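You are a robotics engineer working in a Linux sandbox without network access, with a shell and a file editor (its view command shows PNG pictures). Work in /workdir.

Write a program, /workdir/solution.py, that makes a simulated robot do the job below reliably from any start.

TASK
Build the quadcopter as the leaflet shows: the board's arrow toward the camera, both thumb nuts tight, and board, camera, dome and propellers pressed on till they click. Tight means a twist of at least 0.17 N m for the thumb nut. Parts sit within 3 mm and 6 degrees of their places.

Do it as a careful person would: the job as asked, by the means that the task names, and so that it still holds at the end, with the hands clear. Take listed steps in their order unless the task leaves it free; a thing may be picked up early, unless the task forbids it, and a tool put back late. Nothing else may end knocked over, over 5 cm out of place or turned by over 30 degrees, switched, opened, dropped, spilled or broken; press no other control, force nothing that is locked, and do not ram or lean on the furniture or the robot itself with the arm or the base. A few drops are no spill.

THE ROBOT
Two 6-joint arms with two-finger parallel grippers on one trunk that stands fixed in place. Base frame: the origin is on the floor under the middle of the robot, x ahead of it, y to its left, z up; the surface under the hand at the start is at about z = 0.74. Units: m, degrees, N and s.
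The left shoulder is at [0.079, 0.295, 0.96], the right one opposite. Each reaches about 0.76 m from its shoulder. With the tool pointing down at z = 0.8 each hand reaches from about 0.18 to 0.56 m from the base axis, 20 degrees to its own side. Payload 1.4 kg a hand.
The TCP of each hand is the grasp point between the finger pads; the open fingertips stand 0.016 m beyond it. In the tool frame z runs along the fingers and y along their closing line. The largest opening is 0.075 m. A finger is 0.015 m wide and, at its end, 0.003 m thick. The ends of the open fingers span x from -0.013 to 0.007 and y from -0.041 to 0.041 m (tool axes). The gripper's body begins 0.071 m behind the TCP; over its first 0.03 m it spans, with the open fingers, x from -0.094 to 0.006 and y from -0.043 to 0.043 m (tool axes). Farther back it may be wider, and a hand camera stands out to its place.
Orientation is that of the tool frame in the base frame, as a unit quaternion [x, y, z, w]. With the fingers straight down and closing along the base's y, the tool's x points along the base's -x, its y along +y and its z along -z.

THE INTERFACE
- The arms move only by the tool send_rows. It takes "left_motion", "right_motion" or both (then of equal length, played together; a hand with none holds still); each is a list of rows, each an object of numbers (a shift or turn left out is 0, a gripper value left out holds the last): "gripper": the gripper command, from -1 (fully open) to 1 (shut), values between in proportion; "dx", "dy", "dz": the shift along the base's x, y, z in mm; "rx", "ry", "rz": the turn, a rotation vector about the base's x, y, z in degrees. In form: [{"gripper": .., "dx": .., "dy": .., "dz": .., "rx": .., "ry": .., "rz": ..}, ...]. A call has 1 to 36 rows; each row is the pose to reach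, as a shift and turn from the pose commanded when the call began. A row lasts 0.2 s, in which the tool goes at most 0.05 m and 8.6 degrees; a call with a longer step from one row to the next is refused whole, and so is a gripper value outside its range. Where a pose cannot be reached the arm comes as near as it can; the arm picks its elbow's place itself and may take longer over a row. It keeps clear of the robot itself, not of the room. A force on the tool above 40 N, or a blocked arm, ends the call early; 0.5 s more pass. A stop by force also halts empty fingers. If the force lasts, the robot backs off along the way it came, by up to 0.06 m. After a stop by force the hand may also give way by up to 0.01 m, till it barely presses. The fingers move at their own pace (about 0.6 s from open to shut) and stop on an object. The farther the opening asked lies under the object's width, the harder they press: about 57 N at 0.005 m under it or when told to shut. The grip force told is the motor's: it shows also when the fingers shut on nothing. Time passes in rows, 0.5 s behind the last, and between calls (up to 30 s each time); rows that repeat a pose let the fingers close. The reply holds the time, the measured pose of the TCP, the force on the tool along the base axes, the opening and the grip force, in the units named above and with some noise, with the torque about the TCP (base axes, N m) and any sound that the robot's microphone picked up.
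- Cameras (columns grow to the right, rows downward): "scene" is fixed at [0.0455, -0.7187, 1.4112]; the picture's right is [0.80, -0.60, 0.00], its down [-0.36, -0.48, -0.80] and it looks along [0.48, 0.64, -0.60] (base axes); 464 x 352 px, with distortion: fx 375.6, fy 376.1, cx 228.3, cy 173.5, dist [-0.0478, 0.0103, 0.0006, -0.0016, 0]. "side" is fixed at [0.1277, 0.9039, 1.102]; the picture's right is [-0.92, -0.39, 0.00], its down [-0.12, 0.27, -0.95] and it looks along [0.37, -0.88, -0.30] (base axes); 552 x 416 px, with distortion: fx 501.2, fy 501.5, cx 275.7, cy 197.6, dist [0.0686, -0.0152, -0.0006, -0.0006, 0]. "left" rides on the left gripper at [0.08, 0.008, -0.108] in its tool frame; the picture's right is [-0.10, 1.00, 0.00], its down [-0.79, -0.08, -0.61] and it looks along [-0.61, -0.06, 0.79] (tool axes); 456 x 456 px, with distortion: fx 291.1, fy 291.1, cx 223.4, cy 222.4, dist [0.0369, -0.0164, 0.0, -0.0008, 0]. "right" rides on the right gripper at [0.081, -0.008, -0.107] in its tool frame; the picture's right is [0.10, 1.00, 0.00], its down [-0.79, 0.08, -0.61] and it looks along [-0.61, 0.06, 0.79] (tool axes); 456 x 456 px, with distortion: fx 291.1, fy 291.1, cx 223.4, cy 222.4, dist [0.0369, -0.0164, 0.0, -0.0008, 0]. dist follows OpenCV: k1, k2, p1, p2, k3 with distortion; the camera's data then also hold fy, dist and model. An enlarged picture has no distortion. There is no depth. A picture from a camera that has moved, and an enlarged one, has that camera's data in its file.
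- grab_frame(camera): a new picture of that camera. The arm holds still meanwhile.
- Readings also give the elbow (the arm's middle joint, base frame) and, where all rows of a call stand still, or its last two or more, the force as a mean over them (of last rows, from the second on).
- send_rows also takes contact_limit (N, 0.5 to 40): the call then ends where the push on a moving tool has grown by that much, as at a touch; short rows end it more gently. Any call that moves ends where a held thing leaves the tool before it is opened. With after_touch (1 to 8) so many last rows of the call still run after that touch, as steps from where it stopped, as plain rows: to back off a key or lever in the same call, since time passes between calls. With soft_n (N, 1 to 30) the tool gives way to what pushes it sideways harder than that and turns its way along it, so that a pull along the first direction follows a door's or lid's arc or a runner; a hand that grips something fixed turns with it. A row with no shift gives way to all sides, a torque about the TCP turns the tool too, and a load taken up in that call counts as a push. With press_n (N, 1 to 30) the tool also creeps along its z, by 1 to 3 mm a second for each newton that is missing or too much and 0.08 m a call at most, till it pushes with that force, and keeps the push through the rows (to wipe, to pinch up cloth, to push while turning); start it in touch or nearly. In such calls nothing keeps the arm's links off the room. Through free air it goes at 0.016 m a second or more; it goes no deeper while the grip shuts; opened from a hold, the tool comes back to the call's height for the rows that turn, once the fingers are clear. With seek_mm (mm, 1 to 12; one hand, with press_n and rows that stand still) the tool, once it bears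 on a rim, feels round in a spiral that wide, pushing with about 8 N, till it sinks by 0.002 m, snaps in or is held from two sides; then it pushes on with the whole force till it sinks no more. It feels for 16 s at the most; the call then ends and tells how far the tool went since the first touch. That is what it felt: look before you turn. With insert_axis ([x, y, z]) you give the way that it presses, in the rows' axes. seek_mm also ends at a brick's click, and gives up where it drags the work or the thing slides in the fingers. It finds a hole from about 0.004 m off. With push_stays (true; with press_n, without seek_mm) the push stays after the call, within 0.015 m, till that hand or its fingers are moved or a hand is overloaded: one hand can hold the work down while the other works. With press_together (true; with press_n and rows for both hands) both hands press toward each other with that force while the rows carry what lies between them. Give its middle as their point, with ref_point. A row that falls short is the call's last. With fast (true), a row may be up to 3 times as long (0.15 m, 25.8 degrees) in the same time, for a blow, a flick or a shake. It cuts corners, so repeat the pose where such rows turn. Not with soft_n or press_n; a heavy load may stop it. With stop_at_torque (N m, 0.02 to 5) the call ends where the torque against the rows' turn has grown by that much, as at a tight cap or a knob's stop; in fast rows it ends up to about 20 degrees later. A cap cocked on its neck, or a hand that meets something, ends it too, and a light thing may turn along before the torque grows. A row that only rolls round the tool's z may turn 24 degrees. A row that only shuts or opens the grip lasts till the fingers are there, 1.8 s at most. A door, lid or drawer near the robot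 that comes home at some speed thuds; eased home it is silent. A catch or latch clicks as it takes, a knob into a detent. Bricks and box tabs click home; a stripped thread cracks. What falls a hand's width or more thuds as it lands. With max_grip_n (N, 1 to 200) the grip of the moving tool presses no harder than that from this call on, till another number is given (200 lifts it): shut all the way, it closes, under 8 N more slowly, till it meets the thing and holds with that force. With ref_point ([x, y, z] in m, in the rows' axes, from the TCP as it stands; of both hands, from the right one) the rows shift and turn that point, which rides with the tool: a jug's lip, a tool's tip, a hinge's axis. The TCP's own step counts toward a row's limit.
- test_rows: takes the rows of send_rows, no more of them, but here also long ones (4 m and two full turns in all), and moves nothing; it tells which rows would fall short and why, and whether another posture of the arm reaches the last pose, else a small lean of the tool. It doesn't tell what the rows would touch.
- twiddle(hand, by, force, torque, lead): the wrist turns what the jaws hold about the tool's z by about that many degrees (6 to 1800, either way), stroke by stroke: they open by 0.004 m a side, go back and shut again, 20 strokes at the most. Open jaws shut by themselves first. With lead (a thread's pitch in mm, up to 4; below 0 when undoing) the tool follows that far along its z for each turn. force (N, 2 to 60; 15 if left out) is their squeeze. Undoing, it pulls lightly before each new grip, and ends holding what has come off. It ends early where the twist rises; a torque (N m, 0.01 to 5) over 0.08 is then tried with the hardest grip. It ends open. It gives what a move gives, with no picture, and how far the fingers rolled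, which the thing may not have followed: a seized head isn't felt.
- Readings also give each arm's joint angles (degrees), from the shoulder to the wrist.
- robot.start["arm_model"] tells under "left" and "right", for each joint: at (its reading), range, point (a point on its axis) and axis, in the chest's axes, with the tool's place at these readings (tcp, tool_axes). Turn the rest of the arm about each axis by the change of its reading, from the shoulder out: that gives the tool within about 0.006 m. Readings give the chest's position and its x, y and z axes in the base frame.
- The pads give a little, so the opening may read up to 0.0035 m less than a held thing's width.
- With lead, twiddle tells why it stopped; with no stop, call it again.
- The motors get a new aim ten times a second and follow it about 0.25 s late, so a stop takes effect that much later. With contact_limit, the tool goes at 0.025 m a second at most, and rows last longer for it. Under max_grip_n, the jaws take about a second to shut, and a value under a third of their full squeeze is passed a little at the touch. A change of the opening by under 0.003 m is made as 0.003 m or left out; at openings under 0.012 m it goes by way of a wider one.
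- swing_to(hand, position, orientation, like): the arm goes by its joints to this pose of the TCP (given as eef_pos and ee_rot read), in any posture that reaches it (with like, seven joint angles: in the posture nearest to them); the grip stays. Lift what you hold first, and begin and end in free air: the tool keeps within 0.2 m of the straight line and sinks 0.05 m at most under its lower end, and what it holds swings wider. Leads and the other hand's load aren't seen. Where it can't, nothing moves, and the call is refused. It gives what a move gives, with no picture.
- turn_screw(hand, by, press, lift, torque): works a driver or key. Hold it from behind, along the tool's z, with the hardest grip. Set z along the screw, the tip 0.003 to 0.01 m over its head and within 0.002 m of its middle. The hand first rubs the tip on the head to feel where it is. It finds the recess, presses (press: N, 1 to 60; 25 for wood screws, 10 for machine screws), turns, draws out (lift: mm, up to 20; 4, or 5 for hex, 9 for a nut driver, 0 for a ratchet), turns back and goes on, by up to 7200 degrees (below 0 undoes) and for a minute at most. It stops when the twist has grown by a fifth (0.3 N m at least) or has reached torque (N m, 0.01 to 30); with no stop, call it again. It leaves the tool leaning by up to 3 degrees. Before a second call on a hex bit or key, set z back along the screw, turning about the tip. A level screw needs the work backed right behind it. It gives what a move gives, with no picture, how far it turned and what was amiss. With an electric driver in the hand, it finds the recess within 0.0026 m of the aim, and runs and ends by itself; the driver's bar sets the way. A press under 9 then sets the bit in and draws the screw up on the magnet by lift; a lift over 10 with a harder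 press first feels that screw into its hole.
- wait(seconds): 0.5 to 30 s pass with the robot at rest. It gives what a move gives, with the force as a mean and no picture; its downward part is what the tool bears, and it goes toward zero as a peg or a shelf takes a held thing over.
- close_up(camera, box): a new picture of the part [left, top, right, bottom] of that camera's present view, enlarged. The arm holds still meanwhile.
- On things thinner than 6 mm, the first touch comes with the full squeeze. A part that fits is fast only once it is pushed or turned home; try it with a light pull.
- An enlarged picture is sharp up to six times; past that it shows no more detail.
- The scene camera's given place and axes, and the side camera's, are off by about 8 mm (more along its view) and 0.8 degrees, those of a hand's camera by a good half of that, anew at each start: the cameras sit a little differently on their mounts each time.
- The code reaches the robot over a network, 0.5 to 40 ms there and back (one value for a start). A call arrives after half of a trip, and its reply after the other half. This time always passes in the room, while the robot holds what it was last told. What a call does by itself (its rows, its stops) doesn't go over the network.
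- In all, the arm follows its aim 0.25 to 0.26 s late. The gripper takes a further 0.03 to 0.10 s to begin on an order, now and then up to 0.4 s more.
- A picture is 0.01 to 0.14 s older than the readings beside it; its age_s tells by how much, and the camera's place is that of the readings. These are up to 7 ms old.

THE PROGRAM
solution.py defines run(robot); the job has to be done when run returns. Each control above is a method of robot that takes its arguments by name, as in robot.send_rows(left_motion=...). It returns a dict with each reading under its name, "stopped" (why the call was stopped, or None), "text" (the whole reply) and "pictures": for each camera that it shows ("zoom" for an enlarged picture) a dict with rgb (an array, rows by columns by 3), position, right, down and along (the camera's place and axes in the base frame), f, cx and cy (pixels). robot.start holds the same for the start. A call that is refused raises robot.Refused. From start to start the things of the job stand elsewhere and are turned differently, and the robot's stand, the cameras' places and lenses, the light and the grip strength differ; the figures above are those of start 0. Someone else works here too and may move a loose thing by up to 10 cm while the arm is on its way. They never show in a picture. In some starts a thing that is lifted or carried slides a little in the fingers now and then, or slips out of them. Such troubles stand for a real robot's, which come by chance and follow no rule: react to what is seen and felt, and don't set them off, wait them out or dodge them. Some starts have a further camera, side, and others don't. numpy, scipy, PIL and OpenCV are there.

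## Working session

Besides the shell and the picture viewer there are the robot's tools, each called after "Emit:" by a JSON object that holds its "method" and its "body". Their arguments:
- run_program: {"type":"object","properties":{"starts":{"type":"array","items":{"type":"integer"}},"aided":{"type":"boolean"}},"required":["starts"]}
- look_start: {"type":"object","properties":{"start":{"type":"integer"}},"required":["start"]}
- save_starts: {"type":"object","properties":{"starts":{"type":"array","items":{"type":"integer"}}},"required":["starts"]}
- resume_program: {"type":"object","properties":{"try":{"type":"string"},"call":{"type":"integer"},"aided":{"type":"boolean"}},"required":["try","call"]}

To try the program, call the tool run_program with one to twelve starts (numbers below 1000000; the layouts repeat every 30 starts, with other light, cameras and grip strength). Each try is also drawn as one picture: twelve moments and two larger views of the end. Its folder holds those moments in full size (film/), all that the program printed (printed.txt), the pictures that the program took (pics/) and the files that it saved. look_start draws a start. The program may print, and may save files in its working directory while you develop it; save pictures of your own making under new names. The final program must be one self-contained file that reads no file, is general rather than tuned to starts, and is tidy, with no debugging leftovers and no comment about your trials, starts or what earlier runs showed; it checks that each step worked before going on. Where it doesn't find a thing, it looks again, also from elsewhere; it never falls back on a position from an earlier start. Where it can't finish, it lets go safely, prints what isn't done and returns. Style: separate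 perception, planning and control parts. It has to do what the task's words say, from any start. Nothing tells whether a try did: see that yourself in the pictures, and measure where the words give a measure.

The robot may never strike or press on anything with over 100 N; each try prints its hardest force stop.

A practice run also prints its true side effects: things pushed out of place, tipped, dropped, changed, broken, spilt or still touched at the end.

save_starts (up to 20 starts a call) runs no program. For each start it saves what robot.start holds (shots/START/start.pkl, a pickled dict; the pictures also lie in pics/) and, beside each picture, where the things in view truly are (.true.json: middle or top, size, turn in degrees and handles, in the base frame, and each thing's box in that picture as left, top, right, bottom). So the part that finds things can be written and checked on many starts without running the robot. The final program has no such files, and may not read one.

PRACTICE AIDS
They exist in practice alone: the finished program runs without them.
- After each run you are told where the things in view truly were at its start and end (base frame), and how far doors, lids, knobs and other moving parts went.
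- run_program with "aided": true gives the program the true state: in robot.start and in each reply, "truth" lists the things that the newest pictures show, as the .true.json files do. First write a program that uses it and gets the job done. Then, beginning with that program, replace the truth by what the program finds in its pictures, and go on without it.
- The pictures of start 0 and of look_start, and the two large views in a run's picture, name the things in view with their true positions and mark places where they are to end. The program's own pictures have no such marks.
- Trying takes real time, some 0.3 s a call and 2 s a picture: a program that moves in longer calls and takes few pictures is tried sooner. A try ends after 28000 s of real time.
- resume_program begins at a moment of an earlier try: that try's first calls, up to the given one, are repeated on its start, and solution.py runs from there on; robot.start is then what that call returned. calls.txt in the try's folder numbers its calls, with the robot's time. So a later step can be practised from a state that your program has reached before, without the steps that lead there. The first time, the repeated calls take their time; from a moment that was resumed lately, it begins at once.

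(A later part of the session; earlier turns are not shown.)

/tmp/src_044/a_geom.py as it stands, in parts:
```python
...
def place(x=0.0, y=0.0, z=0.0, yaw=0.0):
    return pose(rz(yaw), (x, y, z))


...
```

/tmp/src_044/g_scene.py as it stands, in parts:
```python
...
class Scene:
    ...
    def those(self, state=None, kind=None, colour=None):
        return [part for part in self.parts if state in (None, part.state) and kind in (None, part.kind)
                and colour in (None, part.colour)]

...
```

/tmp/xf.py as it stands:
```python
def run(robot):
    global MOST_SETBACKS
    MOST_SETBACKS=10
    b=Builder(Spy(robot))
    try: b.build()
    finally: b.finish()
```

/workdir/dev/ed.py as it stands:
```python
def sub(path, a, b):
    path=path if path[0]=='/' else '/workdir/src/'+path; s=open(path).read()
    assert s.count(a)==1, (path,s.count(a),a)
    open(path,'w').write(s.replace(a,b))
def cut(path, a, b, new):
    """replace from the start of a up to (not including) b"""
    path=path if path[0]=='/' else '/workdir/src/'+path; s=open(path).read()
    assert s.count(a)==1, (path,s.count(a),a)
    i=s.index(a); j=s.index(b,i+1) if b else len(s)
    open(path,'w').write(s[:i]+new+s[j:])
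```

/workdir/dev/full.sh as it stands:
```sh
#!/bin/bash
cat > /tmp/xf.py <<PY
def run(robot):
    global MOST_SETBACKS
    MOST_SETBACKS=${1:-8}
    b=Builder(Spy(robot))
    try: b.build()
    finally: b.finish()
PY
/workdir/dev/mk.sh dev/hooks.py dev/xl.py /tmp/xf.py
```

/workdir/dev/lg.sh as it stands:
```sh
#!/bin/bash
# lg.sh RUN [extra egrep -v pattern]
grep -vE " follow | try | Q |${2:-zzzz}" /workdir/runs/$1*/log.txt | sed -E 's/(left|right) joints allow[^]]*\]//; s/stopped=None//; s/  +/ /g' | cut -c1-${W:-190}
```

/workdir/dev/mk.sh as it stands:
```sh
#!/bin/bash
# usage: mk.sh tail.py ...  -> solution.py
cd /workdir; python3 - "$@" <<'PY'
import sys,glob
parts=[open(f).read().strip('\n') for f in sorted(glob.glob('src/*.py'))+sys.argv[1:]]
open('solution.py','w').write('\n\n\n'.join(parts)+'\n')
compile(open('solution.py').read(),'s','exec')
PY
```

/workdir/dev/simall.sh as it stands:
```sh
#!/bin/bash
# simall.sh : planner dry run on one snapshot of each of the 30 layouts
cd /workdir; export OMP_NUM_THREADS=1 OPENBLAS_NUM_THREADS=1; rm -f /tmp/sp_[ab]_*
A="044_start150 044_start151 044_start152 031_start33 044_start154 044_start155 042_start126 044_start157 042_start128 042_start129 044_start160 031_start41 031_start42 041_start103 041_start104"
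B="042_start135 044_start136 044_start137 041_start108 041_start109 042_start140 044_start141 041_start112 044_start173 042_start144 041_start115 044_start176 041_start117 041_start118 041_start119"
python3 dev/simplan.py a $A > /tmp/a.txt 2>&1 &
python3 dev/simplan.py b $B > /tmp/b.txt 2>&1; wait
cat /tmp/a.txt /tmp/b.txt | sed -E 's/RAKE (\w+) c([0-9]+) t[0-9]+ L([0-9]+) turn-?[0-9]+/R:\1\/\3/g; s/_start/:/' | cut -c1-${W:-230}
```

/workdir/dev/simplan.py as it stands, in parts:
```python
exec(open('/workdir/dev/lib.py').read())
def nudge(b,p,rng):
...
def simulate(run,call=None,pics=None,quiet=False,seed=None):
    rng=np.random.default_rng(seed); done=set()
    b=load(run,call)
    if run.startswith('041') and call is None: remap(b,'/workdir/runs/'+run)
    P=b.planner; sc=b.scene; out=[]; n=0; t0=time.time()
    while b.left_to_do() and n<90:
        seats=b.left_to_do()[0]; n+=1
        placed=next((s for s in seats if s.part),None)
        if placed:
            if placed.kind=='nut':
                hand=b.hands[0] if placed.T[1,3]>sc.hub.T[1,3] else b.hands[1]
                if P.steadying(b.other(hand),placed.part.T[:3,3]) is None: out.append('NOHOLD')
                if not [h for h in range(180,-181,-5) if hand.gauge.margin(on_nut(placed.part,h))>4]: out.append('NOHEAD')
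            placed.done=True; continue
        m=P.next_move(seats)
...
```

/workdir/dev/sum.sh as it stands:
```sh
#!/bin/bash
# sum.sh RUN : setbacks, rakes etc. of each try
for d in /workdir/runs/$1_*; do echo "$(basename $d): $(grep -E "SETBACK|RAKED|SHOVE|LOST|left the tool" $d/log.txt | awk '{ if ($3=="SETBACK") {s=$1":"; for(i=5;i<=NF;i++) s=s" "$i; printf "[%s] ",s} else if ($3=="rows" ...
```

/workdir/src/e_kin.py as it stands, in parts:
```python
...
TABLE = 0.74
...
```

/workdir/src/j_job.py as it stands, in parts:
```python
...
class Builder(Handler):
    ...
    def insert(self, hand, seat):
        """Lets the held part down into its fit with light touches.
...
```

```bash
cd /workdir && sed -i 's/041_start118 041_start119/042_start118 042_start119/' dev/simall.sh && python3 - <<'E'
import sys; sys.path.insert(0,'/workdir/dev')
from ed import *
sub('/workdir/dev/simplan.py',"    P=b.planner; sc=b.scene; out=[]; n=0; t0=time.time()\n","    P=b.planner; sc=b.scene; out=[]; n=0; t0=time.time()\n    for p in sc.those('unseen'): p.state='loose'; p.local=place(.33,-.48,TABLE,0)\n")
E
SEED=1 W=200 dev/simall.sh | awk '{ if ($0 ~ /STUCK|NOH|Error/ || $2>37) print; else printf "%s:%s ",$1,$2 }'; echo; SEED=2 W=260 dev/simall.sh | awk '{ if ($0 ~ /STUCK|NOH|Error/ || $2>42) print; else printf "%s:%s ",$1,$2 }'; grep -c STUCK /tmp/a.txt /tmp/b.txt
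```

```text
044:150:32 044:151:32 044:152 38 [375.  20.] 11s ~camera camera>0 ~hub hub>0 arm>8 plate>8 nut>0 dome>48 ~battery ~arm ~nut ~nut ~guard guard!7 ~guard guard>32 battery>48 ~dome
031:33:37 044:154:35 044:155:31 042:126 39 [365.   0.] 20s ~battery prop>0 nut>0 hub>16 battery>16 arm>0 ~camera camera>24 board>48 R:guard/47 ~arm guard>40 guard>32 guard>40 ~guard guard>40 ~prop ~prop
044:157 39 [385. -20.] 18s board>0 nut>0 hub>16 ~plate plate>32 nut>0 ~battery ~dome R:prop/87 ~arm ~arm plate>32 ~nut guard!7 guard>24 prop!8 prop>40 ~prop battery>48 dome>40
042:128 38 [365.  20.] 14s plate>0 arm>0 ~arm nut>0 ~hub hub>0 arm>0 prop>0 camera>24 ~camera R:battery/37 ~arm ~arm arm!11 nut>48 ~guard guard!7 guard>32 guard>32 prop!8
042:129:35 044:160:30 031:41:31 031:42:37 041:103:33 041:104 39 [355.   0.] 11s ~battery ~hub hub>24 battery>0 ~arm arm>0 board>0 nut>0 ~dome dome>0 camera>32 ~arm ~plate plate>0 ~nut nut>0 ~prop ~prop
042:135:34 044:136 39 [365.  40.] 9s plate>32 ~camera ~nut ~hub hub>16 nut>0 board>48 ~board board!8 ~arm ~nut nut>48 guard>40 guard>32 ~guard ~prop ~prop ~battery dome>48
044:137 43 [355. -40.] 13s ~prop prop>0 camera>0 ~hub hub>40 nut>0 plate>24 ~arm ~arm ~plate plate>32 ~nut ~guard guard>40 ~guard guard>32 ~guard guard>48 ~prop ~prop prop!8 ~dome dome>24
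041:108 39 [365.   0.] 13s plate>8 prop>0 ~board board>0 ~hub hub>0 arm>0 ~arm arm>0 nut>0 camera>32 ~arm nut>48 guard>48 guard>32 ~guard prop>40 battery>32
041:109:36 042:140:37 044:141:37 041:112:37 044:173 42 [405. -20.] 16s nut>0 nut>0 dome>16 ~hub hub>40 arm>0 arm>0 ~camera camera!12 R:battery/57 battery>48 R:guard/67 ~nut guard>32 guard>40 ~guard guard>48 ~guard guard!12 guard>40 ~guard ~prop
042:144:36 041:115:37 044:176:34 041:117 42 [365.  20.] 11s arm>0 nut>0 ~hub hub>8 arm>0 ~guard guard>16 nut>0 dome>0 camera>0 ~arm ~arm ~nut ~guard guard>32 ~prop ~prop prop>40 ~prop battery>32 ~battery
042:118:36 042:119 39 [355.   0.] 8s prop>0 camera>0 hub>0 ~camera plate>40 ~prop ~nut nut>0 ~dome dome>0 board>0 ~arm ~plate ~guard ~guard ~guard guard>48 ~guard

044:150:33 044:151:36 044:152:37 031:33:36 044:154:35 044:155:32 042:126 43 [365.   0.] 21s battery>24 prop>8 nut>0 ~hub hub>8 arm>0 camera>40 board>48 R:guard/47 ~arm ~plate ~nut ~guard guard>24 ~guard guard>40 ~guard guard>32 guard>48 ~prop ~prop ~dome
044:157:39 042:128:36 042:129:38 044:160:33 031:41:39 031:42:36 041:103:39 041:104:36 042:135:34 044:136:40 044:137:35 041:108:41 041:109:36 042:140:31 044:141:35 041:112:36 044:173 45 [405. -20.] 18s nut>0 nut>0 dome>16 hub>32 arm>0 arm>0 camera>0 ~camera camera>32 ~board R:battery/57 battery>48 ~guard ~arm ~arm ~plate ~nut ~guard guard>32 ~guard guard>40 guard>48 guard>48 ~dome
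042:144:35 041:115:40 044:176:38 041:117:38 042:118:33 042:119:37 /tmp/a.txt:0
/tmp/b.txt:0
```

```bash
cd /workdir && dev/full.sh 12 && rm -rf /tmp/src_045 && cp -r src /tmp/src_045 && python3 -c "import ast;ast.parse(open('solution.py').read())"
```

```text
(no output)
```

Emit:
{"method": "run_program", "body": {"starts": [167,203,187,180,162,172,153,156,158,159,161,163]}}

```text
start 167: the program ran to its end; ended at 1276 s after 1209 calls; force stops 0; side effects: none; picture: runs/045_start167/film.png
truly, at the start (base frame, m): quadcopter hub middle [0.5, -0.015, 0.773], turned -90.0 degrees; motor arm middle [0.329, -0.239, 0.765], turned -151.0 degrees; rotor guard middle [0.62, -0.234, 0.754], turned -77.0 degrees; motor arm middle [0.397, 0.229, 0.765], turned 78.0 degrees; rotor guard middle [0.594, 0.22, 0.754], turned 87.0 degrees; motor arm middle [0.469, 0.22, 0.765], turned 91.0 degrees; rotor guard middle [0.609, 0.346, 0.754], turned 75.0 degrees; motor arm middle [0.466, -0.274, 0.765], turned 97.0 degrees; rotor guard middle [0.641, -0.38, 0.754], turned 128.0 degrees; top plate middle [0.49, -0.15, 0.748], turned 0.0 degrees; flight battery middle [0.536, 0.112, 0.755], turned 120.0 degrees; kit propeller middle [0.297, -0.019, 0.748], turned -103.0 degrees; kit propeller middle [0.46, 0.359, 0.748], turned 27.0 degrees; kit propeller middle [0.323, 0.29, 0.748], turned 88.0 degrees; kit propeller middle [0.372, -0.344, 0.748], turned 19.0 degrees; control board middle [0.309, 0.172, 0.745], turned -79.0 degrees
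truly, at the end (base frame, m): quadcopter hub middle [0.365, -0.036, 0.773], turned -94.0 degrees; motor arm middle [0.302, -0.093, 0.766], turned -137.0 degrees; rotor guard middle [0.452, -0.131, 0.778], turned -47.0 degrees; motor arm middle [0.309, 0.028, 0.766], turned 130.0 degrees; rotor guard middle [0.462, 0.05, 0.778], turned 42.0 degrees; motor arm middle [0.428, 0.02, 0.766], turned 42.0 degrees; rotor guard middle [0.28, 0.062, 0.778], turned 130.0 degrees; motor arm middle [0.422, -0.099, 0.766], turned -47.0 degrees; rotor guard middle [0.269, -0.123, 0.778], turned -137.0 degrees; top plate middle [0.364, -0.035, 0.772], turned -94.0 degrees; flight battery middle [0.365, -0.036, 0.783], turned 86.0 degrees; kit propeller middle [0.278, -0.116, 0.791], turned -138.0 degrees; kit propeller middle [0.288, 0.053, 0.791], turned -49.0 degrees; kit propeller middle [0.453, 0.042, 0.791], turned 41.0 degrees; kit propeller middle [0.444, -0.123, 0.791], turned -46.0 degrees; control board middle [0.365, -0.036, 0.756], turned -94.0 degrees
Setback: the orange prop is not where it was.
Setback: the grey hub does not lie as planned.

start 203: the program ran to its end; ended at 930 s after 771 calls; force stops 1, the hardest at 40 N; side effects: none; picture: runs/045_start203/film.png
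truly, at the start (base frame, m): quadcopter hub middle [0.538, -0.114, 0.773], turned -92.0 degrees; motor arm middle [0.374, -0.159, 0.765], turned -59.0 degrees; rotor guard middle [0.691, -0.298, 0.754], turned -171.0 degrees; motor arm middle [0.538, 0.119, 0.765], turned -97.0 degrees; rotor guard middle [0.645, 0.093, 0.754], turned -22.0 degrees; motor arm middle [0.37, 0.265, 0.765], turned -10.0 degrees; rotor guard middle [0.672, 0.233, 0.754], turned 97.0 degrees; motor arm middle [0.56, -0.419, 0.765], turned -124.0 degrees; rotor guard middle [0.705, -0.447, 0.754], turned -157.0 degrees; top plate middle [0.547, -0.285, 0.748], turned 0.0 degrees; flight battery middle [0.675, -0.034, 0.755], turned -141.0 degrees; kit propeller middle [0.422, -0.372, 0.748], turned -48.0 degrees; kit propeller middle [0.542, 0.223, 0.748], turned -14.0 degrees; kit propeller middle [0.51, 0.286, 0.748], turned -2.0 degrees; kit propeller middle [0.412, -0.482, 0.748], turned 144.0 degrees; control board middle [0.412, 0.131, 0.745], turned -162.0 degrees
truly, at the end (base frame, m): quadcopter hub middle [0.415, -0.02, 0.773], turned -89.0 degrees; motor arm middle [0.353, 0.039, 0.766], turned 137.0 degrees; rotor guard middle [0.691, -0.298, 0.754], turned -171.0 degrees; motor arm middle [0.534, 0.183, 0.765], turned -30.0 degrees; rotor guard middle [0.645, 0.093, 0.754], turned -22.0 degrees; motor arm middle [0.396, 0.217, 0.756], turned -22.0 degrees; rotor guard middle [0.672, 0.233, 0.754], turned 97.0 degrees; motor arm middle [0.477, -0.079, 0.766], turned -44.0 degrees; rotor guard middle [0.681, -0.441, 0.754], turned -154.0 degrees; top plate middle [0.547, -0.285, 0.748], turned 0.0 degrees; flight battery middle [0.402, 0.167, 0.755], turned -148.0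 degrees; kit propeller middle [0.422, -0.372, 0.748], turned -48.0 degrees; kit propeller middle [0.542, 0.223, 0.748], turned -14.0 degrees; kit propeller middle [0.51, 0.286, 0.748], turned -2.0 degrees; kit propeller middle [0.412, -0.482, 0.748], turned 144.0 degrees; control board middle [0.415, -0.02, 0.756], turned -89.0 degrees
Setback: the teal battery is not where it was.
Setback: the teal battery is not where it was.
Setback: the teal battery is not where it was.
Setback: the teal battery is not where it was.
Setback: the left hand was stopped.
Setback: the white arm is not to be found.
Setback: the white arm is not to be found.
Setback: the white arm is not to be found.
Setback: the white arm is not to be found.
Setback: the white arm is not to be found.
Setback: the white arm is not to be found.
Setback: the white arm is not to be found.
Not done: the white arm.
Not done: the red arm.
Not done: the black plate.
Not done: the purple nut.
Not done: the purple nut.
Not done: the yellow guard.
Not done: the yellow guard.
Not done: the yellow guard.
Not done: the yellow guard.
Not done: the blue prop.
Not done: the orange prop.
Not done: the blue prop.
Not done: the orange prop.
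Not done: the teal battery.
Not done: the white dome.

start 187: the program ran to its end; ended at 1338 s after 1261 calls; force stops 0; side effects: none; picture: runs/045_start187/film.png
truly, at the start (base frame, m): quadcopter hub middle [0.516, 0.001, 0.773], turned -3.0 degrees; motor arm middle [0.344, -0.304, 0.765], turned 28.0 degrees; rotor guard middle [0.584, -0.249, 0.754], turned -88.0 degrees; motor arm middle [0.4, 0.151, 0.765], turned 104.0 degrees; rotor guard middle [0.618, 0.225, 0.754], turned 93.0 degrees; motor arm middle [0.479, 0.231, 0.765], turned 94.0 degrees; rotor guard middle [0.599, 0.338, 0.754], turned 89.0 degrees; motor arm middle [0.468, -0.265, 0.765], turned -85.0 degrees; rotor guard middle [0.542, -0.411, 0.754], turned 69.0 degrees; top plate middle [0.501, -0.148, 0.748], turned 0.0 degrees; flight battery middle [0.665, 0.088, 0.755], turned -172.0 degrees; kit propeller middle [0.355, -0.39, 0.748], turned 160.0 degrees; kit propeller middle [0.365, 0.301, 0.748], turned -156.0 degrees; kit propeller middle [0.468, 0.357, 0.748], turned -3.0 degrees; kit propeller middle [0.769, -0.384, 0.748], turned -99.0 degrees; control board middle [0.372, 0.055, 0.745], turned 71.0 degrees
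truly, at the end (base frame, m): quadcopter hub middle [0.381, -0.039, 0.773], turned -95.0 degrees; motor arm middle [0.317, -0.094, 0.766], turned -138.0 degrees; rotor guard middle [0.466, -0.136, 0.778], turned -47.0 degrees; motor arm middle [0.328, 0.027, 0.766], turned 128.0 degrees; rotor guard middle [0.3, 0.062, 0.778], turned 129.0 degrees; motor arm middle [0.445, 0.016, 0.766], turned 42.0 degrees; rotor guard middle [0.284, -0.124, 0.778], turned -138.0 degrees; motor arm middle [0.436, -0.103, 0.766], turned -48.0 degrees; rotor guard middle [0.478, 0.047, 0.778], turned 43.0 degrees; top plate middle [0.381, -0.038, 0.772], turned -96.0 degrees; flight battery middle [0.38, -0.038, 0.783], turned -96.0 degrees; kit propeller middle [0.293, -0.116, 0.791], turned -139.0 degrees; kit propeller middle [0.307, 0.053, 0.791], turned 129.0 degrees; kit propeller middle [0.469, 0.039, 0.791], turned -138.0 degrees; kit propeller middle [0.458, -0.127, 0.791], turned -48.0 degrees; control board middle [0.381, -0.039, 0.756], turned -95.0 degrees
Setback: the black plate is not where it was.
Setback: the blue prop did not come along.
Setback: the left hand was stopped.
Setback: the right hand was stopped.
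Setback: the blue prop is not where it was.

start 180: the program ran to its end; ended at 1207 s after 1124 calls; force stops 0; side effects: none; picture: runs/045_start180/film.png
truly, at the start (base frame, m): quadcopter hub middle [0.515, 0.034, 0.773], turned 179.0 degrees; motor arm middle [0.477, -0.193, 0.765], turned -165.0 degrees; rotor guard middle [0.454, -0.354, 0.754], turned 132.0 degrees; motor arm middle [0.459, 0.146, 0.765], turned -178.0 degrees; rotor guard middle [0.621, 0.267, 0.754], turned 89.0 degrees; motor arm middle [0.481, 0.264, 0.765], turned 92.0 degrees; rotor guard middle [0.596, 0.393, 0.754], turned -78.0 degrees; motor arm middle [0.634, -0.167, 0.765], turned -113.0 degrees; rotor guard middle [0.678, -0.345, 0.754], turned -70.0 degrees; top plate middle [0.49, -0.1, 0.748], turned 0.0 degrees; flight battery middle [0.294, 0.305, 0.755], turned 24.0 degrees; kit propeller middle [0.295, -0.302, 0.748], turned -96.0 degrees; kit propeller middle [0.364, 0.382, 0.748], turned 175.0 degrees; kit propeller middle [0.442, 0.426, 0.748], turned 1.0 degrees; kit propeller middle [0.374, 0.022, 0.748], turned 3.0 degrees; control board middle [0.372, 0.31, 0.745], turned 150.0 degrees
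truly, at the end (base frame, m): quadcopter hub middle [0.365, -0.001, 0.773], turned -95.0 degrees; motor arm middle [0.301, -0.056, 0.766], turned -138.0 degrees; rotor guard middle [0.451, -0.097, 0.778], turned -47.0 degrees; motor arm middle [0.311, 0.065, 0.766], turned 128.0 degrees; rotor guard middle [0.284, 0.1, 0.778], turned 128.0 degrees; motor arm middle [0.429, 0.054, 0.766], turned 41.0 degrees; rotor guard middle [0.463, 0.083, 0.778], turned 41.0 degrees; motor arm middle [0.42, -0.065, 0.766], turned -48.0 degrees; rotor guard middle [0.267, -0.086, 0.778], turned -139.0 degrees; top plate middle [0.364, -0.001, 0.772], turned -95.0 degrees; flight battery middle [0.363, 0.0, 0.783], turned 85.0 degrees; kit propeller middle [0.276, -0.078, 0.791], turned -140.0 degrees; kit propeller middle [0.291, 0.091, 0.791], turned 129.0 degrees; kit propeller middle [0.454, 0.076, 0.791], turned 40.0 degrees; kit propeller middle [0.442, -0.089, 0.791], turned -47.0 degrees; control board middle [0.365, -0.001, 0.756], turned -96.0 degrees
Setback: there is no room for the yellow guard.

start 162: the program ran to its end; ended at 1317 s after 1233 calls; force stops 0; side effects: none; picture: runs/045_start162/film.png
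truly, at the start (base frame, m): quadcopter hub middle [0.5, 0.035, 0.773], turned -90.0 degrees; motor arm middle [0.321, -0.16, 0.765], turned -117.0 degrees; rotor guard middle [0.609, -0.171, 0.754], turned -92.0 degrees; motor arm middle [0.458, 0.304, 0.765], turned -71.0 degrees; rotor guard middle [0.607, 0.203, 0.754], turned 105.0 degrees; motor arm middle [0.353, 0.409, 0.765], turned 9.0 degrees; rotor guard middle [0.579, 0.341, 0.754], turned 105.0 degrees; motor arm middle [0.437, -0.257, 0.765], turned 137.0 degrees; rotor guard middle [0.652, -0.346, 0.754], turned 141.0 degrees; top plate middle [0.465, -0.096, 0.748], turned -1.0 degrees; flight battery middle [0.288, 0.029, 0.755], turned -153.0 degrees; kit propeller middle [0.356, -0.023, 0.748], turned -90.0 degrees; kit propeller middle [0.458, 0.189, 0.748], turned -138.0 degrees; kit propeller middle [0.321, 0.309, 0.748], turned 60.0 degrees; kit propeller middle [0.437, -0.35, 0.748], turned 8.0 degrees; control board middle [0.37, 0.096, 0.745], turned -137.0 degrees
truly, at the end (base frame, m): quadcopter hub middle [0.369, 0.045, 0.773], turned -96.0 degrees; motor arm middle [0.303, -0.009, 0.766], turned -141.0 degrees; rotor guard middle [0.269, -0.037, 0.778], turned -141.0 degrees; motor arm middle [0.316, 0.111, 0.766], turned 129.0 degrees; rotor guard middle [0.452, -0.054, 0.778], turned -49.0 degrees; motor arm middle [0.434, 0.099, 0.766], turned 41.0 degrees; rotor guard middle [0.468, 0.128, 0.778], turned 40.0 degrees; motor arm middle [0.423, -0.02, 0.766], turned -49.0 degrees; rotor guard middle [0.288, 0.145, 0.778], turned 129.0 degrees; top plate middle [0.369, 0.044, 0.772], turned 83.0 degrees; flight battery middle [0.369, 0.044, 0.783], turned -97.0 degrees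; kit propeller middle [0.278, -0.029, 0.791], turned -142.0 degrees; kit propeller middle [0.295, 0.136, 0.791], turned 130.0 degrees; kit propeller middle [0.459, 0.121, 0.791], turned 40.0 degrees; kit propeller middle [0.445, -0.045, 0.791], turned -48.0 degrees; control board middle [0.369, 0.045, 0.756], turned -96.0 degrees
Setback: the left hand was stopped on its way.

start 172: the program ran to its end; ended at 1278 s after 1230 calls; force stops 0; side effects: none; picture: runs/045_start172/film.png
truly, at the start (base frame, m): quadcopter hub middle [0.5, -0.065, 0.773], turned -90.0 degrees; motor arm middle [0.348, -0.24, 0.765], turned 141.0 degrees; rotor guard middle [0.659, -0.271, 0.754], turned -68.0 degrees; motor arm middle [0.4, 0.167, 0.765], turned 67.0 degrees; rotor guard middle [0.515, 0.169, 0.754], turned 87.0 degrees; motor arm middle [0.618, 0.006, 0.765], turned 69.0 degrees; rotor guard middle [0.533, 0.306, 0.754], turned 92.0 degrees; motor arm middle [0.486, -0.318, 0.765], turned -83.0 degrees; rotor guard middle [0.641, -0.402, 0.754], turned -88.0 degrees; top plate middle [0.49, -0.2, 0.748], turned 0.0 degrees; flight battery middle [0.3, -0.052, 0.755], turned 2.0 degrees; kit propeller middle [0.451, -0.434, 0.748], turned 14.0 degrees; kit propeller middle [0.42, 0.308, 0.748], turned 111.0 degrees; kit propeller middle [0.305, 0.109, 0.748], turned -89.0 degrees; kit propeller middle [0.301, -0.361, 0.748], turned -27.0 degrees; control board middle [0.336, 0.299, 0.745], turned 123.0 degrees
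truly, at the end (base frame, m): quadcopter hub middle [0.371, -0.031, 0.773], turned -94.0 degrees; motor arm middle [0.315, 0.033, 0.766], turned 132.0 degrees; rotor guard middle [0.458, -0.127, 0.778], turned -47.0 degrees; motor arm middle [0.308, -0.088, 0.766], turned -137.0 degrees; rotor guard middle [0.285, 0.066, 0.778], turned 132.0 degrees; motor arm middle [0.434, 0.025, 0.766], turned 42.0 degrees; rotor guard middle [0.467, 0.056, 0.778], turned 43.0 degrees; motor arm middle [0.428, -0.094, 0.766], turned -47.0 degrees; rotor guard middle [0.275, -0.118, 0.778], turned -137.0 degrees; top plate middle [0.37, -0.031, 0.772], turned -94.0 degrees; flight battery middle [0.37, -0.031, 0.783], turned -94.0 degrees; kit propeller middle [0.284, -0.11, 0.791], turned 42.0 degrees; kit propeller middle [0.293, 0.057, 0.791], turned 133.0 degrees; kit propeller middle [0.459, 0.047, 0.791], turned 42.0 degrees; kit propeller middle [0.45, -0.118, 0.791], turned -47.0 degrees; control board middle [0.371, -0.031, 0.756], turned -94.0 degrees

start 153: the program ran to its end; ended at 1262 s after 1274 calls; force stops 0; side effects: none; picture: runs/045_start153/film.png
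truly, at the start (base frame, m): quadcopter hub middle [0.482, 0.038, 0.773], turned -95.0 degrees; motor arm middle [0.373, -0.203, 0.765], turned 152.0 degrees; rotor guard middle [0.66, -0.21, 0.754], turned -93.0 degrees; motor arm middle [0.401, 0.291, 0.765], turned 92.0 degrees; rotor guard middle [0.579, 0.253, 0.754], turned 64.0 degrees; motor arm middle [0.47, 0.287, 0.765], turned 90.0 degrees; rotor guard middle [0.617, 0.398, 0.754], turned 84.0 degrees; motor arm middle [0.476, -0.225, 0.765], turned -78.0 degrees; rotor guard middle [0.62, -0.355, 0.754], turned 42.0 degrees; top plate middle [0.49, -0.1, 0.748], turned 0.0 degrees; flight battery middle [0.444, 0.192, 0.755], turned -78.0 degrees; kit propeller middle [0.341, -0.346, 0.748], turned -38.0 degrees; kit propeller middle [0.446, 0.414, 0.748], turned 17.0 degrees; kit propeller middle [0.336, 0.266, 0.748], turned 83.0 degrees; kit propeller middle [0.474, -0.367, 0.748], turned 8.0 degrees; control board middle [0.364, 0.012, 0.745], turned 148.0 degrees
truly, at the end (base frame, m): quadcopter hub middle [0.371, 0.002, 0.773], turned -94.0 degrees; motor arm middle [0.316, 0.066, 0.765], turned 130.0 degrees; rotor guard middle [0.458, -0.095, 0.778], turned -47.0 degrees; motor arm middle [0.307, -0.055, 0.766], turned -137.0 degrees; rotor guard middle [0.468, 0.087, 0.778], turned 42.0 degrees; motor arm middle [0.434, 0.057, 0.765], turned 42.0 degrees; rotor guard middle [0.287, 0.1, 0.778], turned 131.0 degrees; motor arm middle [0.427, -0.062, 0.766], turned -47.0 degrees; rotor guard middle [0.274, -0.085, 0.778], turned -137.0 degrees; top plate middle [0.37, 0.002, 0.772], turned 85.0 degrees; flight battery middle [0.37, 0.002, 0.783], turned -95.0 degrees; kit propeller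 middle [0.283, -0.077, 0.791], turned -138.0 degrees; kit propeller middle [0.295, 0.091, 0.791], turned -49.0 degrees; kit propeller middle [0.459, 0.079, 0.791], turned -139.0 degrees; kit propeller middle [0.449, -0.086, 0.791], turned -47.0 degrees; control board middle [0.371, 0.002, 0.756], turned -94.0 degrees
Setback: the purple nut does not go in.

start 156: the program ran to its end; ended at 328 s after 332 calls; force stops 0; side effects: none; picture: runs/045_start156/film.png
truly, at the start (base frame, m): quadcopter hub middle [0.477, -0.106, 0.773], turned -90.0 degrees; motor arm middle [0.32, -0.23, 0.765], turned -109.0 degrees; rotor guard middle [0.629, -0.321, 0.754], turned 166.0 degrees; motor arm middle [0.32, 0.235, 0.765], turned 3.0 degrees; rotor guard middle [0.632, 0.088, 0.754], turned 96.0 degrees; motor arm middle [0.429, 0.138, 0.765], turned 93.0 degrees; rotor guard middle [0.651, 0.241, 0.754], turned -4.0 degrees; motor arm middle [0.485, -0.363, 0.765], turned -89.0 degrees; rotor guard middle [0.732, -0.5, 0.754], turned 149.0 degrees; top plate middle [0.479, -0.238, 0.748], turned -2.0 degrees; flight battery middle [0.468, 0.023, 0.755], turned -110.0 degrees; kit propeller middle [0.359, -0.459, 0.748], turned 14.0 degrees; kit propeller middle [0.34, 0.093, 0.748], turned 136.0 degrees; kit propeller middle [0.488, 0.265, 0.748], turned 16.0 degrees; kit propeller middle [0.326, -0.346, 0.748], turned -30.0 degrees; control board middle [0.662, -0.114, 0.745], turned 158.0 degrees
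truly, at the end (base frame, m): quadcopter hub middle [0.376, 0.001, 0.773], turned -90.0 degrees; motor arm middle [0.32, -0.23, 0.765], turned -109.0 degrees; rotor guard middle [0.629, -0.321, 0.754], turned 166.0 degrees; motor arm middle [0.32, 0.235, 0.765], turned 3.0 degrees; rotor guard middle [0.632, 0.088, 0.754], turned 96.0 degrees; motor arm middle [0.408, 0.197, 0.765], turned -150.0 degrees; rotor guard middle [0.651, 0.241, 0.754], turned -4.0 degrees; motor arm middle [0.485, -0.363, 0.765], turned -89.0 degrees; rotor guard middle [0.732, -0.5, 0.754], turned 149.0 degrees; top plate middle [0.479, -0.238, 0.748], turned -2.0 degrees; flight battery middle [0.399, -0.32, 0.755], turned -120.0 degrees; kit propeller middle [0.359, -0.459, 0.748], turned 14.0 degrees; kit propeller middle [0.556, 0.2, 0.748], turned -89.0 degrees; kit propeller middle [0.488, 0.265, 0.748], turned 16.0 degrees; kit propeller middle [0.326, -0.346, 0.748], turned -30.0 degrees; control board middle [0.662, -0.114, 0.745], turned 158.0 degrees
Setback: the green board is not where it was.
Setback: the green board is not where it was.
Setback: the green board is not where it was.
Setback: the green board is not where it was.
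Setback: the green board is not where it was.
Setback: the green board is not where it was.
Setback: the green board is not where it was.
Setback: the green board is not where it was.
Setback: the green board is not where it was.
Setback: the green board is not where it was.
Setback: the green board is not where it was.
Setback: the green board is not where it was.
Not done: the green board.
Not done: the white arm.
Not done: the white arm.
Not done: the red arm.
Not done: the red arm.
Not done: the black plate.
Not done: the purple nut.
Not done: the purple nut.
Not done: the yellow guard.
Not done: the yellow guard.
Not done: the yellow guard.
Not done: the yellow guard.
Not done: the blue prop.
Not done: the orange prop.
Not done: the blue prop.
Not done: the orange prop.
Not done: the teal battery.
Not done: the white dome.

start 158: the program ran to its end; ended at 1269 s after 1265 calls; force stops 0; side effects: none; picture: runs/045_start158/film.png
truly, at the start (base frame, m): quadcopter hub middle [0.49, 0.254, 0.773], turned -99.0 degrees; motor arm middle [0.293, 0.083, 0.765], turned 84.0 degrees; rotor guard middle [0.585, 0.008, 0.754], turned -90.0 degrees; motor arm middle [0.336, 0.21, 0.765], turned -173.0 degrees; rotor guard middle [0.555, 0.47, 0.754], turned 96.0 degrees; motor arm middle [0.416, 0.542, 0.765], turned -102.0 degrees; rotor guard middle [0.57, 0.591, 0.754], turned 85.0 degrees; motor arm middle [0.443, -0.041, 0.765], turned 76.0 degrees; rotor guard middle [0.604, -0.121, 0.754], turned 5.0 degrees; top plate middle [0.457, 0.098, 0.748], turned 2.0 degrees; flight battery middle [0.612, 0.202, 0.755], turned -2.0 degrees; kit propeller middle [0.327, -0.101, 0.748], turned 177.0 degrees; kit propeller middle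 [0.338, 0.411, 0.748], turned -24.0 degrees; kit propeller middle [0.388, 0.634, 0.748], turned -6.0 degrees; kit propeller middle [0.484, -0.147, 0.748], turned 27.0 degrees; control board middle [0.424, 0.399, 0.745], turned -6.0 degrees
truly, at the end (base frame, m): quadcopter hub middle [0.364, 0.022, 0.773], turned -94.0 degrees; motor arm middle [0.307, 0.085, 0.766], turned 133.0 degrees; rotor guard middle [0.452, -0.072, 0.778], turned -46.0 degrees; motor arm middle [0.301, -0.035, 0.766], turned -137.0 degrees; rotor guard middle [0.459, 0.111, 0.778], turned 44.0 degrees; motor arm middle [0.421, -0.04, 0.766], turned -46.0 degrees; rotor guard middle [0.277, 0.117, 0.778], turned 133.0 degrees; motor arm middle [0.427, 0.08, 0.766], turned 44.0 degrees; rotor guard middle [0.269, -0.065, 0.778], turned -136.0 degrees; top plate middle [0.364, 0.022, 0.772], turned 86.0 degrees; flight battery middle [0.364, 0.022, 0.783], turned 86.0 degrees; kit propeller middle [0.451, 0.102, 0.791], turned -137.0 degrees; kit propeller middle [0.285, 0.109, 0.791], turned -46.0 degrees; kit propeller middle [0.277, -0.057, 0.791], turned 42.0 degrees; kit propeller middle [0.444, -0.064, 0.791], turned -45.0 degrees; control board middle [0.364, 0.022, 0.756], turned -94.0 degrees
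Setback: the teal battery is not where it was.

start 159: the program ran to its end; ended at 1182 s after 1157 calls; force stops 0; side effects: none; picture: runs/045_start159/film.png
truly, at the start (base frame, m): quadcopter hub middle [0.497, 0.059, 0.773], turned -106.0 degrees; motor arm middle [0.33, -0.231, 0.765], turned 43.0 degrees; rotor guard middle [0.668, -0.179, 0.754], turned -71.0 degrees; motor arm middle [0.407, 0.241, 0.765], turned 82.0 degrees; rotor guard middle [0.599, 0.27, 0.754], turned 76.0 degrees; motor arm middle [0.484, 0.22, 0.765], turned 93.0 degrees; rotor guard middle [0.578, 0.392, 0.754], turned 90.0 degrees; motor arm middle [0.48, -0.25, 0.765], turned -100.0 degrees; rotor guard middle [0.72, -0.324, 0.754], turned 166.0 degrees; top plate middle [0.511, -0.093, 0.748], turned -6.0 degrees; flight battery middle [0.34, 0.098, 0.755], turned -56.0 degrees; kit propeller middle [0.379, -0.365, 0.748], turned 178.0 degrees; kit propeller middle [0.302, 0.265, 0.748], turned 172.0 degrees; kit propeller middle [0.339, 0.429, 0.748], turned 1.0 degrees; kit propeller middle [0.418, -0.278, 0.748], turned 92.0 degrees; control board middle [0.299, 0.347, 0.745], turned 104.0 degrees
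truly, at the end (base frame, m): quadcopter hub middle [0.363, -0.022, 0.773], turned -92.0 degrees; motor arm middle [0.302, -0.08, 0.766], turned -136.0 degrees; rotor guard middle [0.454, -0.114, 0.778], turned -45.0 degrees; motor arm middle [0.305, 0.04, 0.766], turned 134.0 degrees; rotor guard middle [0.269, -0.111, 0.778], turned -136.0 degrees; motor arm middle [0.425, 0.037, 0.766], turned 45.0 degrees; rotor guard middle [0.456, 0.068, 0.778], turned 44.0 degrees; motor arm middle [0.422, -0.083, 0.765], turned -45.0 degrees; rotor guard middle [0.274, 0.072, 0.778], turned 134.0 degrees; top plate middle [0.364, -0.022, 0.772], turned -92.0 degrees; flight battery middle [0.364, -0.021, 0.783], turned -92.0 degrees; kit propeller middle [0.278, -0.102, 0.791], turned -137.0 degrees; kit propeller middle [0.283, 0.064, 0.791], turned 134.0 degrees; kit propeller middle [0.448, 0.06, 0.791], turned 44.0 degrees; kit propeller middle [0.445, -0.106, 0.791], turned -44.0 degrees; control board middle [0.363, -0.022, 0.756], turned -92.0 degrees
Setback: the teal battery is not where it was.

start 161: the program ran to its end; ended at 1205 s after 1129 calls; force stops 0; side effects: none; picture: runs/045_start161/film.png
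truly, at the start (base frame, m): quadcopter hub middle [0.467, -0.115, 0.773], turned -90.0 degrees; motor arm middle [0.269, -0.342, 0.765], turned -40.0 degrees; rotor guard middle [0.543, -0.354, 0.754], turned -87.0 degrees; motor arm middle [0.39, 0.107, 0.765], turned -179.0 degrees; rotor guard middle [0.577, 0.102, 0.754], turned -156.0 degrees; motor arm middle [0.266, 0.141, 0.765], turned 55.0 degrees; rotor guard middle [0.573, 0.24, 0.754], turned 97.0 degrees; motor arm middle [0.429, -0.377, 0.765], turned -77.0 degrees; rotor guard middle [0.553, -0.475, 0.754], turned -94.0 degrees; top plate middle [0.44, -0.25, 0.748], turned 0.0 degrees; flight battery middle [0.272, -0.215, 0.755], turned 159.0 degrees; kit propeller middle [0.311, -0.437, 0.748], turned -14.0 degrees; kit propeller middle [0.361, 0.002, 0.748], turned 166.0 degrees; kit propeller middle [0.472, 0.077, 0.748], turned -90.0 degrees; kit propeller middle [0.411, -0.503, 0.748], turned 7.0 degrees; control board middle [0.385, 0.226, 0.745], turned 156.0 degrees
truly, at the end (base frame, m): quadcopter hub middle [0.363, 0.042, 0.773], turned -92.0 degrees; motor arm middle [0.301, -0.016, 0.766], turned -137.0 degrees; rotor guard middle [0.453, -0.052, 0.778], turned -45.0 degrees; motor arm middle [0.305, 0.103, 0.766], turned 134.0 degrees; rotor guard middle [0.268, -0.046, 0.778], turned -137.0 degrees; motor arm middle [0.424, 0.1, 0.766], turned 45.0 degrees; rotor guard middle [0.456, 0.132, 0.778], turned 44.0 degrees; motor arm middle [0.421, -0.02, 0.766], turned -45.0 degrees; rotor guard middle [0.274, 0.135, 0.778], turned 134.0 degrees; top plate middle [0.363, 0.041, 0.772], turned -93.0 degrees; flight battery middle [0.363, 0.04, 0.783], turned 87.0 degrees;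 kit propeller middle [0.277, -0.038, 0.791], turned 42.0 degrees; kit propeller middle [0.282, 0.127, 0.791], turned 135.0 degrees; kit propeller middle [0.447, 0.123, 0.791], turned 44.0 degrees; kit propeller middle [0.445, -0.043, 0.791], turned -44.0 degrees; control board middle [0.363, 0.042, 0.756], turned -93.0 degrees
Setback: the right hand was stopped.

start 163: the program ran to its end; ended at 1208 s after 1153 calls; force stops 0; side effects: none; picture: runs/045_start163/film.png
truly, at the start (base frame, m): quadcopter hub middle [0.533, 0.03, 0.773], turned -92.0 degrees; motor arm middle [0.32, -0.214, 0.765], turned 142.0 degrees; rotor guard middle [0.632, -0.156, 0.754], turned -85.0 degrees; motor arm middle [0.366, 0.087, 0.765], turned 47.0 degrees; rotor guard middle [0.596, 0.194, 0.754], turned 71.0 degrees; motor arm middle [0.46, 0.3, 0.765], turned -132.0 degrees; rotor guard middle [0.703, 0.355, 0.754], turned 90.0 degrees; motor arm middle [0.441, -0.24, 0.765], turned -97.0 degrees; rotor guard middle [0.583, -0.289, 0.754], turned -70.0 degrees; top plate middle [0.459, -0.12, 0.748], turned -3.0 degrees; flight battery middle [0.331, 0.336, 0.755], turned 5.0 degrees; kit propeller middle [0.356, -0.334, 0.748], turned 99.0 degrees; kit propeller middle [0.546, 0.411, 0.748], turned 12.0 degrees; kit propeller middle [0.324, 0.422, 0.748], turned -178.0 degrees; kit propeller middle [0.446, -0.361, 0.748], turned 9.0 degrees; control board middle [0.435, 0.209, 0.745], turned -91.0 degrees
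truly, at the end (base frame, m): quadcopter hub middle [0.369, 0.017, 0.773], turned -92.0 degrees; motor arm middle [0.312, 0.08, 0.766], turned 132.0 degrees; rotor guard middle [0.275, -0.072, 0.778], turned -136.0 degrees; motor arm middle [0.308, -0.041, 0.766], turned -136.0 degrees; rotor guard middle [0.462, 0.108, 0.778], turned 45.0 degrees; motor arm middle [0.431, 0.077, 0.766], turned 46.0 degrees; rotor guard middle [0.281, 0.113, 0.778], turned 133.0 degrees; motor arm middle [0.429, -0.043, 0.766], turned -44.0 degrees; rotor guard middle [0.46, -0.075, 0.778], turned -45.0 degrees; top plate middle [0.37, 0.017, 0.772], turned -92.0 degrees; flight battery middle [0.369, 0.017, 0.783], turned -92.0 degrees; kit propeller middle [0.284, -0.064, 0.791], turned 43.0 degrees; kit propeller middle [0.29, 0.104, 0.791], turned -46.0 degrees; kit propeller middle [0.454, 0.1, 0.791], turned -135.0 degrees; kit propeller middle [0.452, -0.066, 0.791], turned -44.0 degrees; control board middle [0.369, 0.017, 0.756], turned -92.0 degrees
```

```bash
cd /workdir && dev/sum.sh 045 | cut -c1-420; W=160 dev/lg.sh 045_start156 "zzzz" | awk '$1>=215 && $1<=250' | head -40; grep " follow " runs/045_start156/log.txt | grep board | awk '$1>=225 && $1<=250' | cut -c1-130; grep " Q " runs/045_start156/log.txt | awk '$1>=222 && $1<=245' | cut -c1-125
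```

```text
045_start153: 191:LOST-arm [707: purple nut does not go in] 
045_start156: 228:LOST-board [228: green board is not where it was] 237:LOST-board [237: green board is not where it was] 246:LOST-board [246: green board is not where it was] 255:LOST-board [255: green board is not where it was] 265:LOST-board [265: green board is not where it was] 274:LOST-board [274: green board is not where it was] 284:LOST-board [284: green board is not where it was] 293:LOST-board [293: green b
045_start158: 304:LOST-battery [304: teal battery is not where it was] 324:RAKED-battery 
045_start159: 1060:LOST-battery [1060: teal battery is not where it was] 
045_start161: 232:LOST-arm 1010:LEFT [1010: right hand was stopped] 
045_start162: 201:LOST-plate 1091:LEFT [1091: left hand was stopped on its way] 
045_start163: 
045_start167: 68:LOST-prop [68: orange prop is not where it was] [111: grey hub does not lie as planned] 
045_start172: 
045_start180: 50:LOST-arm [779: is no room for the yellow guard] 
045_start187: 199:LOST-plate [199: black plate is not where it was] 257:RAKED-battery 289:RAKED-dome 324:RAKED-dome 341:RAKED-prop [341: blue prop did not come along] 356:RAKED-prop 391:LEFT [391: left hand was stopped] 506:LEFT [506: right hand was stopped] 1108:LOST-prop [1108: blue prop is not where it was] 
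045_start203: 235:LOST-board 235:LOST-arm 235:LOST-prop 235:LOST-prop 256:LOST-nut 318:RAKED-battery [322: teal battery is not where it was] [327: teal battery is not where it was] [332: teal battery is not where it was] [336: teal battery is not where it was] 353:RAKED-battery 397:RAKED-guard 406:LEFT [406: left hand was stopped] [449: white arm is not to be found] [559: white arm is not to be found] [602: white arm
215 218s rows right 1 {} F [1.9, -0.4, 4.9] M [-0.07, -0.01, 0.05] w 0.03
216 219s rows right 2 {} F [0.7, -0.4, -2.0] M [0.07, 0.05, 0.01] w 0.03
218 219s misfit red camera 0.74 162.60 [-0.05 -0.11 1.15 -0.15 0.02 0.02]
218 219s SNAP 218
218 219s MOVE green board right 7.85 tilt 48.00 [ 65.09 -11.63] [ 55. -16.] -150.00 aside
219 221s rows left 1 {} F [5.5, 0.1, -0.4] M [-0.05, 0.03, -0.05] w 0.00
221 225s rows left 11 {} F [5.5, 1.6, 2.2] M [-0.01, -0.03, 0.08] w 0.07
222 226s rows right 2 {} F [5.6, 5.7, -0.7] M [-0.06, 0.05, -0.07] w 0.03
224 229s rows right 10 {} F [7.0, 3.5, 0.6] M [0.03, 0.12, 0.0] w 0.05
227 231s rows right 3 {} F [-11.7, -5.0, 3.0] M [-0.02, 0.03, -0.01] w 0.05
228 231s moved? 0.49 [ 2.27 -1.46 -0.05 -0.19 0.14 0.3 ]
228 231s LOST green board
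228 231s SETBACK the green board is not where it was
229 232s rows right 3 {} F [1.2, 0.1, -1.8] M [0.05, -0.1, -0.05] w 0.05
230 234s rows right 7 {} F [7.9, 2.8, -0.1] M [-0.04, -0.04, -0.06] w 0.07
232 234s confirm green board 0.75 282.60 (0.93 1.00) 2.07
232 234s SNAP 232
232 234s MOVE green board right 9.70 tilt 48.00 [ 65.23 -11.65] [ 55. -42.] 180.00 aside
233 237s rows right 7 {} F [-10.8, -5.1, 0.0] M [0.0, 0.02, 0.08] w 0.05
236 239s rows right 3 {} F [-0.2, 0.8, 1.2] M [-0.03, 0.08, 0.03] w 0.05
237 239s moved? 0.49 [ 2.67 -0.65 -0.71 -0.08 0.08 0.09]
237 239s LOST green board
237 239s SETBACK the green board is not where it was
238 240s rows right 3 {} F [-1.9, -0.9, -1.5] M [0.06, -0.05, -0.04] w 0.05
239 242s rows right 7 {} F [9.3, 4.4, -0.6] M [-0.07, -0.04, -0.08] w 0.07
241 242s confirm green board 0.75 290.80 (0.93 1.00) 1.56
241 242s SNAP 241
241 242s MOVE green board right 11.27 tilt 48.00 [ 65.24 -11.68] [ 53. -46.] 180.00 aside
242 245s rows right 7 {} F [-4.8, -2.8, 0.5] M [0.04, 0.09, 0.09] w 0.05
245 247s rows right 3 {} F [-0.3, 0.4, 1.2] M [-0.02, 0.08, 0.0] w 0.05
246 247s moved? 0.47 [ 2.23 -0.51 0.57 -0.13 0.16 -0.03]
246 247s LOST green board
246 247s SETBACK the green board is not where it was
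247 248s rows right 3 {} F [-10.4, -5.9, -1.6] M [0.03, -0.08, 0.04] w 0.05
248 250s rows right 7 {} F [11.9, 2.9, 0.0] M [-0.04, 0.07, -0.02] w 0.07
250 250s confirm green board 0.74 290.20 (0.94 1.00) 1.11
250 250s SNAP 250
250 250s MOVE green board right 12.91 tilt 48.00 [ 65.27 -11.65] [ 53. -32.] 150.00 aside
225 229s follow right green board 0.98 5.38 0.77 118.20 3.05 [-1.54  0.54 -0.56 -0.13 -0.32 -0.02]
226 229s follow right green board 0.98 10.24 0.77 266.20 2.26 [-0.57 -0.09 -0.36  0.25 -0.44  0.26]
228 231s follow right green board 1.00 9.35 0.49 257.80 12.01 [ 1.82 -1.47 -0.15 -0.28  0.17  0.18]
234 237s follow right green board 1.00 5.75 0.78 120.00 7.44 [ 1.66 -1.41 -0.9  -0.18 -0.15 -0.03]
235 237s follow right green board 0.98 10.80 0.75 273.20 3.50 [ 1.1  -0.27  0.6   0.31 -0.26  0.3 ]
237 239s follow right green board 1.00 9.85 0.47 258.80 11.51 [ 2.08 -0.65 -0.83 -0.22  0.09 -0.06]
243 245s follow right green board 1.00 5.77 0.74 123.20 5.75 [ 1.4  -1.33 -0.68 -0.13 -0.24  0.1 ]
244 245s follow right green board 0.98 10.69 0.73 277.60 3.28 [ 1.03 -0.27  0.59  0.31 -0.28  0.28]
246 247s follow right green board 1.00 9.83 0.47 258.40 6.38 [ 1.87 -0.51  0.49 -0.21  0.18 -0.07]
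222 226s Q right False False False 44.043 39.817 82.407 57.337 -3.080 40.431 43.763 40.183 84.253 54.673 -3.211 40.348 -0.545
224 229s Q right True True False 23.151 65.382 44.337 32.460 30.143 30.698 22.777 64.791 44.438 32.818 29.799 30.631 -1.000 1
227 231s Q right True True False 23.028 70.620 48.982 22.485 30.027 30.479 22.943 70.734 48.292 23.188 29.828 30.445 1.000 1.
229 232s Q right False True False 23.002 65.861 43.394 32.902 29.814 30.427 22.743 64.948 45.102 31.800 29.748 30.310 -0.243 
230 234s Q right True True False 16.430 41.318 72.019 36.758 -2.272 -4.134 16.174 40.813 72.886 36.190 -2.489 -4.170 -1.000 -
233 237s Q right True True False 22.900 65.895 43.454 32.575 29.907 30.371 22.926 65.741 43.267 32.919 29.528 30.330 1.000 1.
236 239s Q right True True False 23.124 70.745 48.851 22.426 29.819 30.445 23.238 70.596 48.508 22.973 29.784 30.470 1.000 1.
238 240s Q right False True False 23.247 65.952 43.254 33.032 29.791 30.365 23.072 66.647 41.655 34.019 29.736 30.250 -0.270 
239 242s Q right True True False 16.454 41.469 71.782 36.849 -2.307 -4.054 16.385 42.122 70.883 37.243 -2.442 -4.074 -1.000 -
242 245s Q right True True False 22.906 65.801 43.703 32.403 29.870 30.432 22.896 65.432 44.384 31.714 29.719 30.276 1.000 1.
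245 247s Q right True True False 23.107 70.718 48.944 22.311 29.748 30.447 22.996 70.645 48.885 22.153 29.615 30.440 1.000 1.
```

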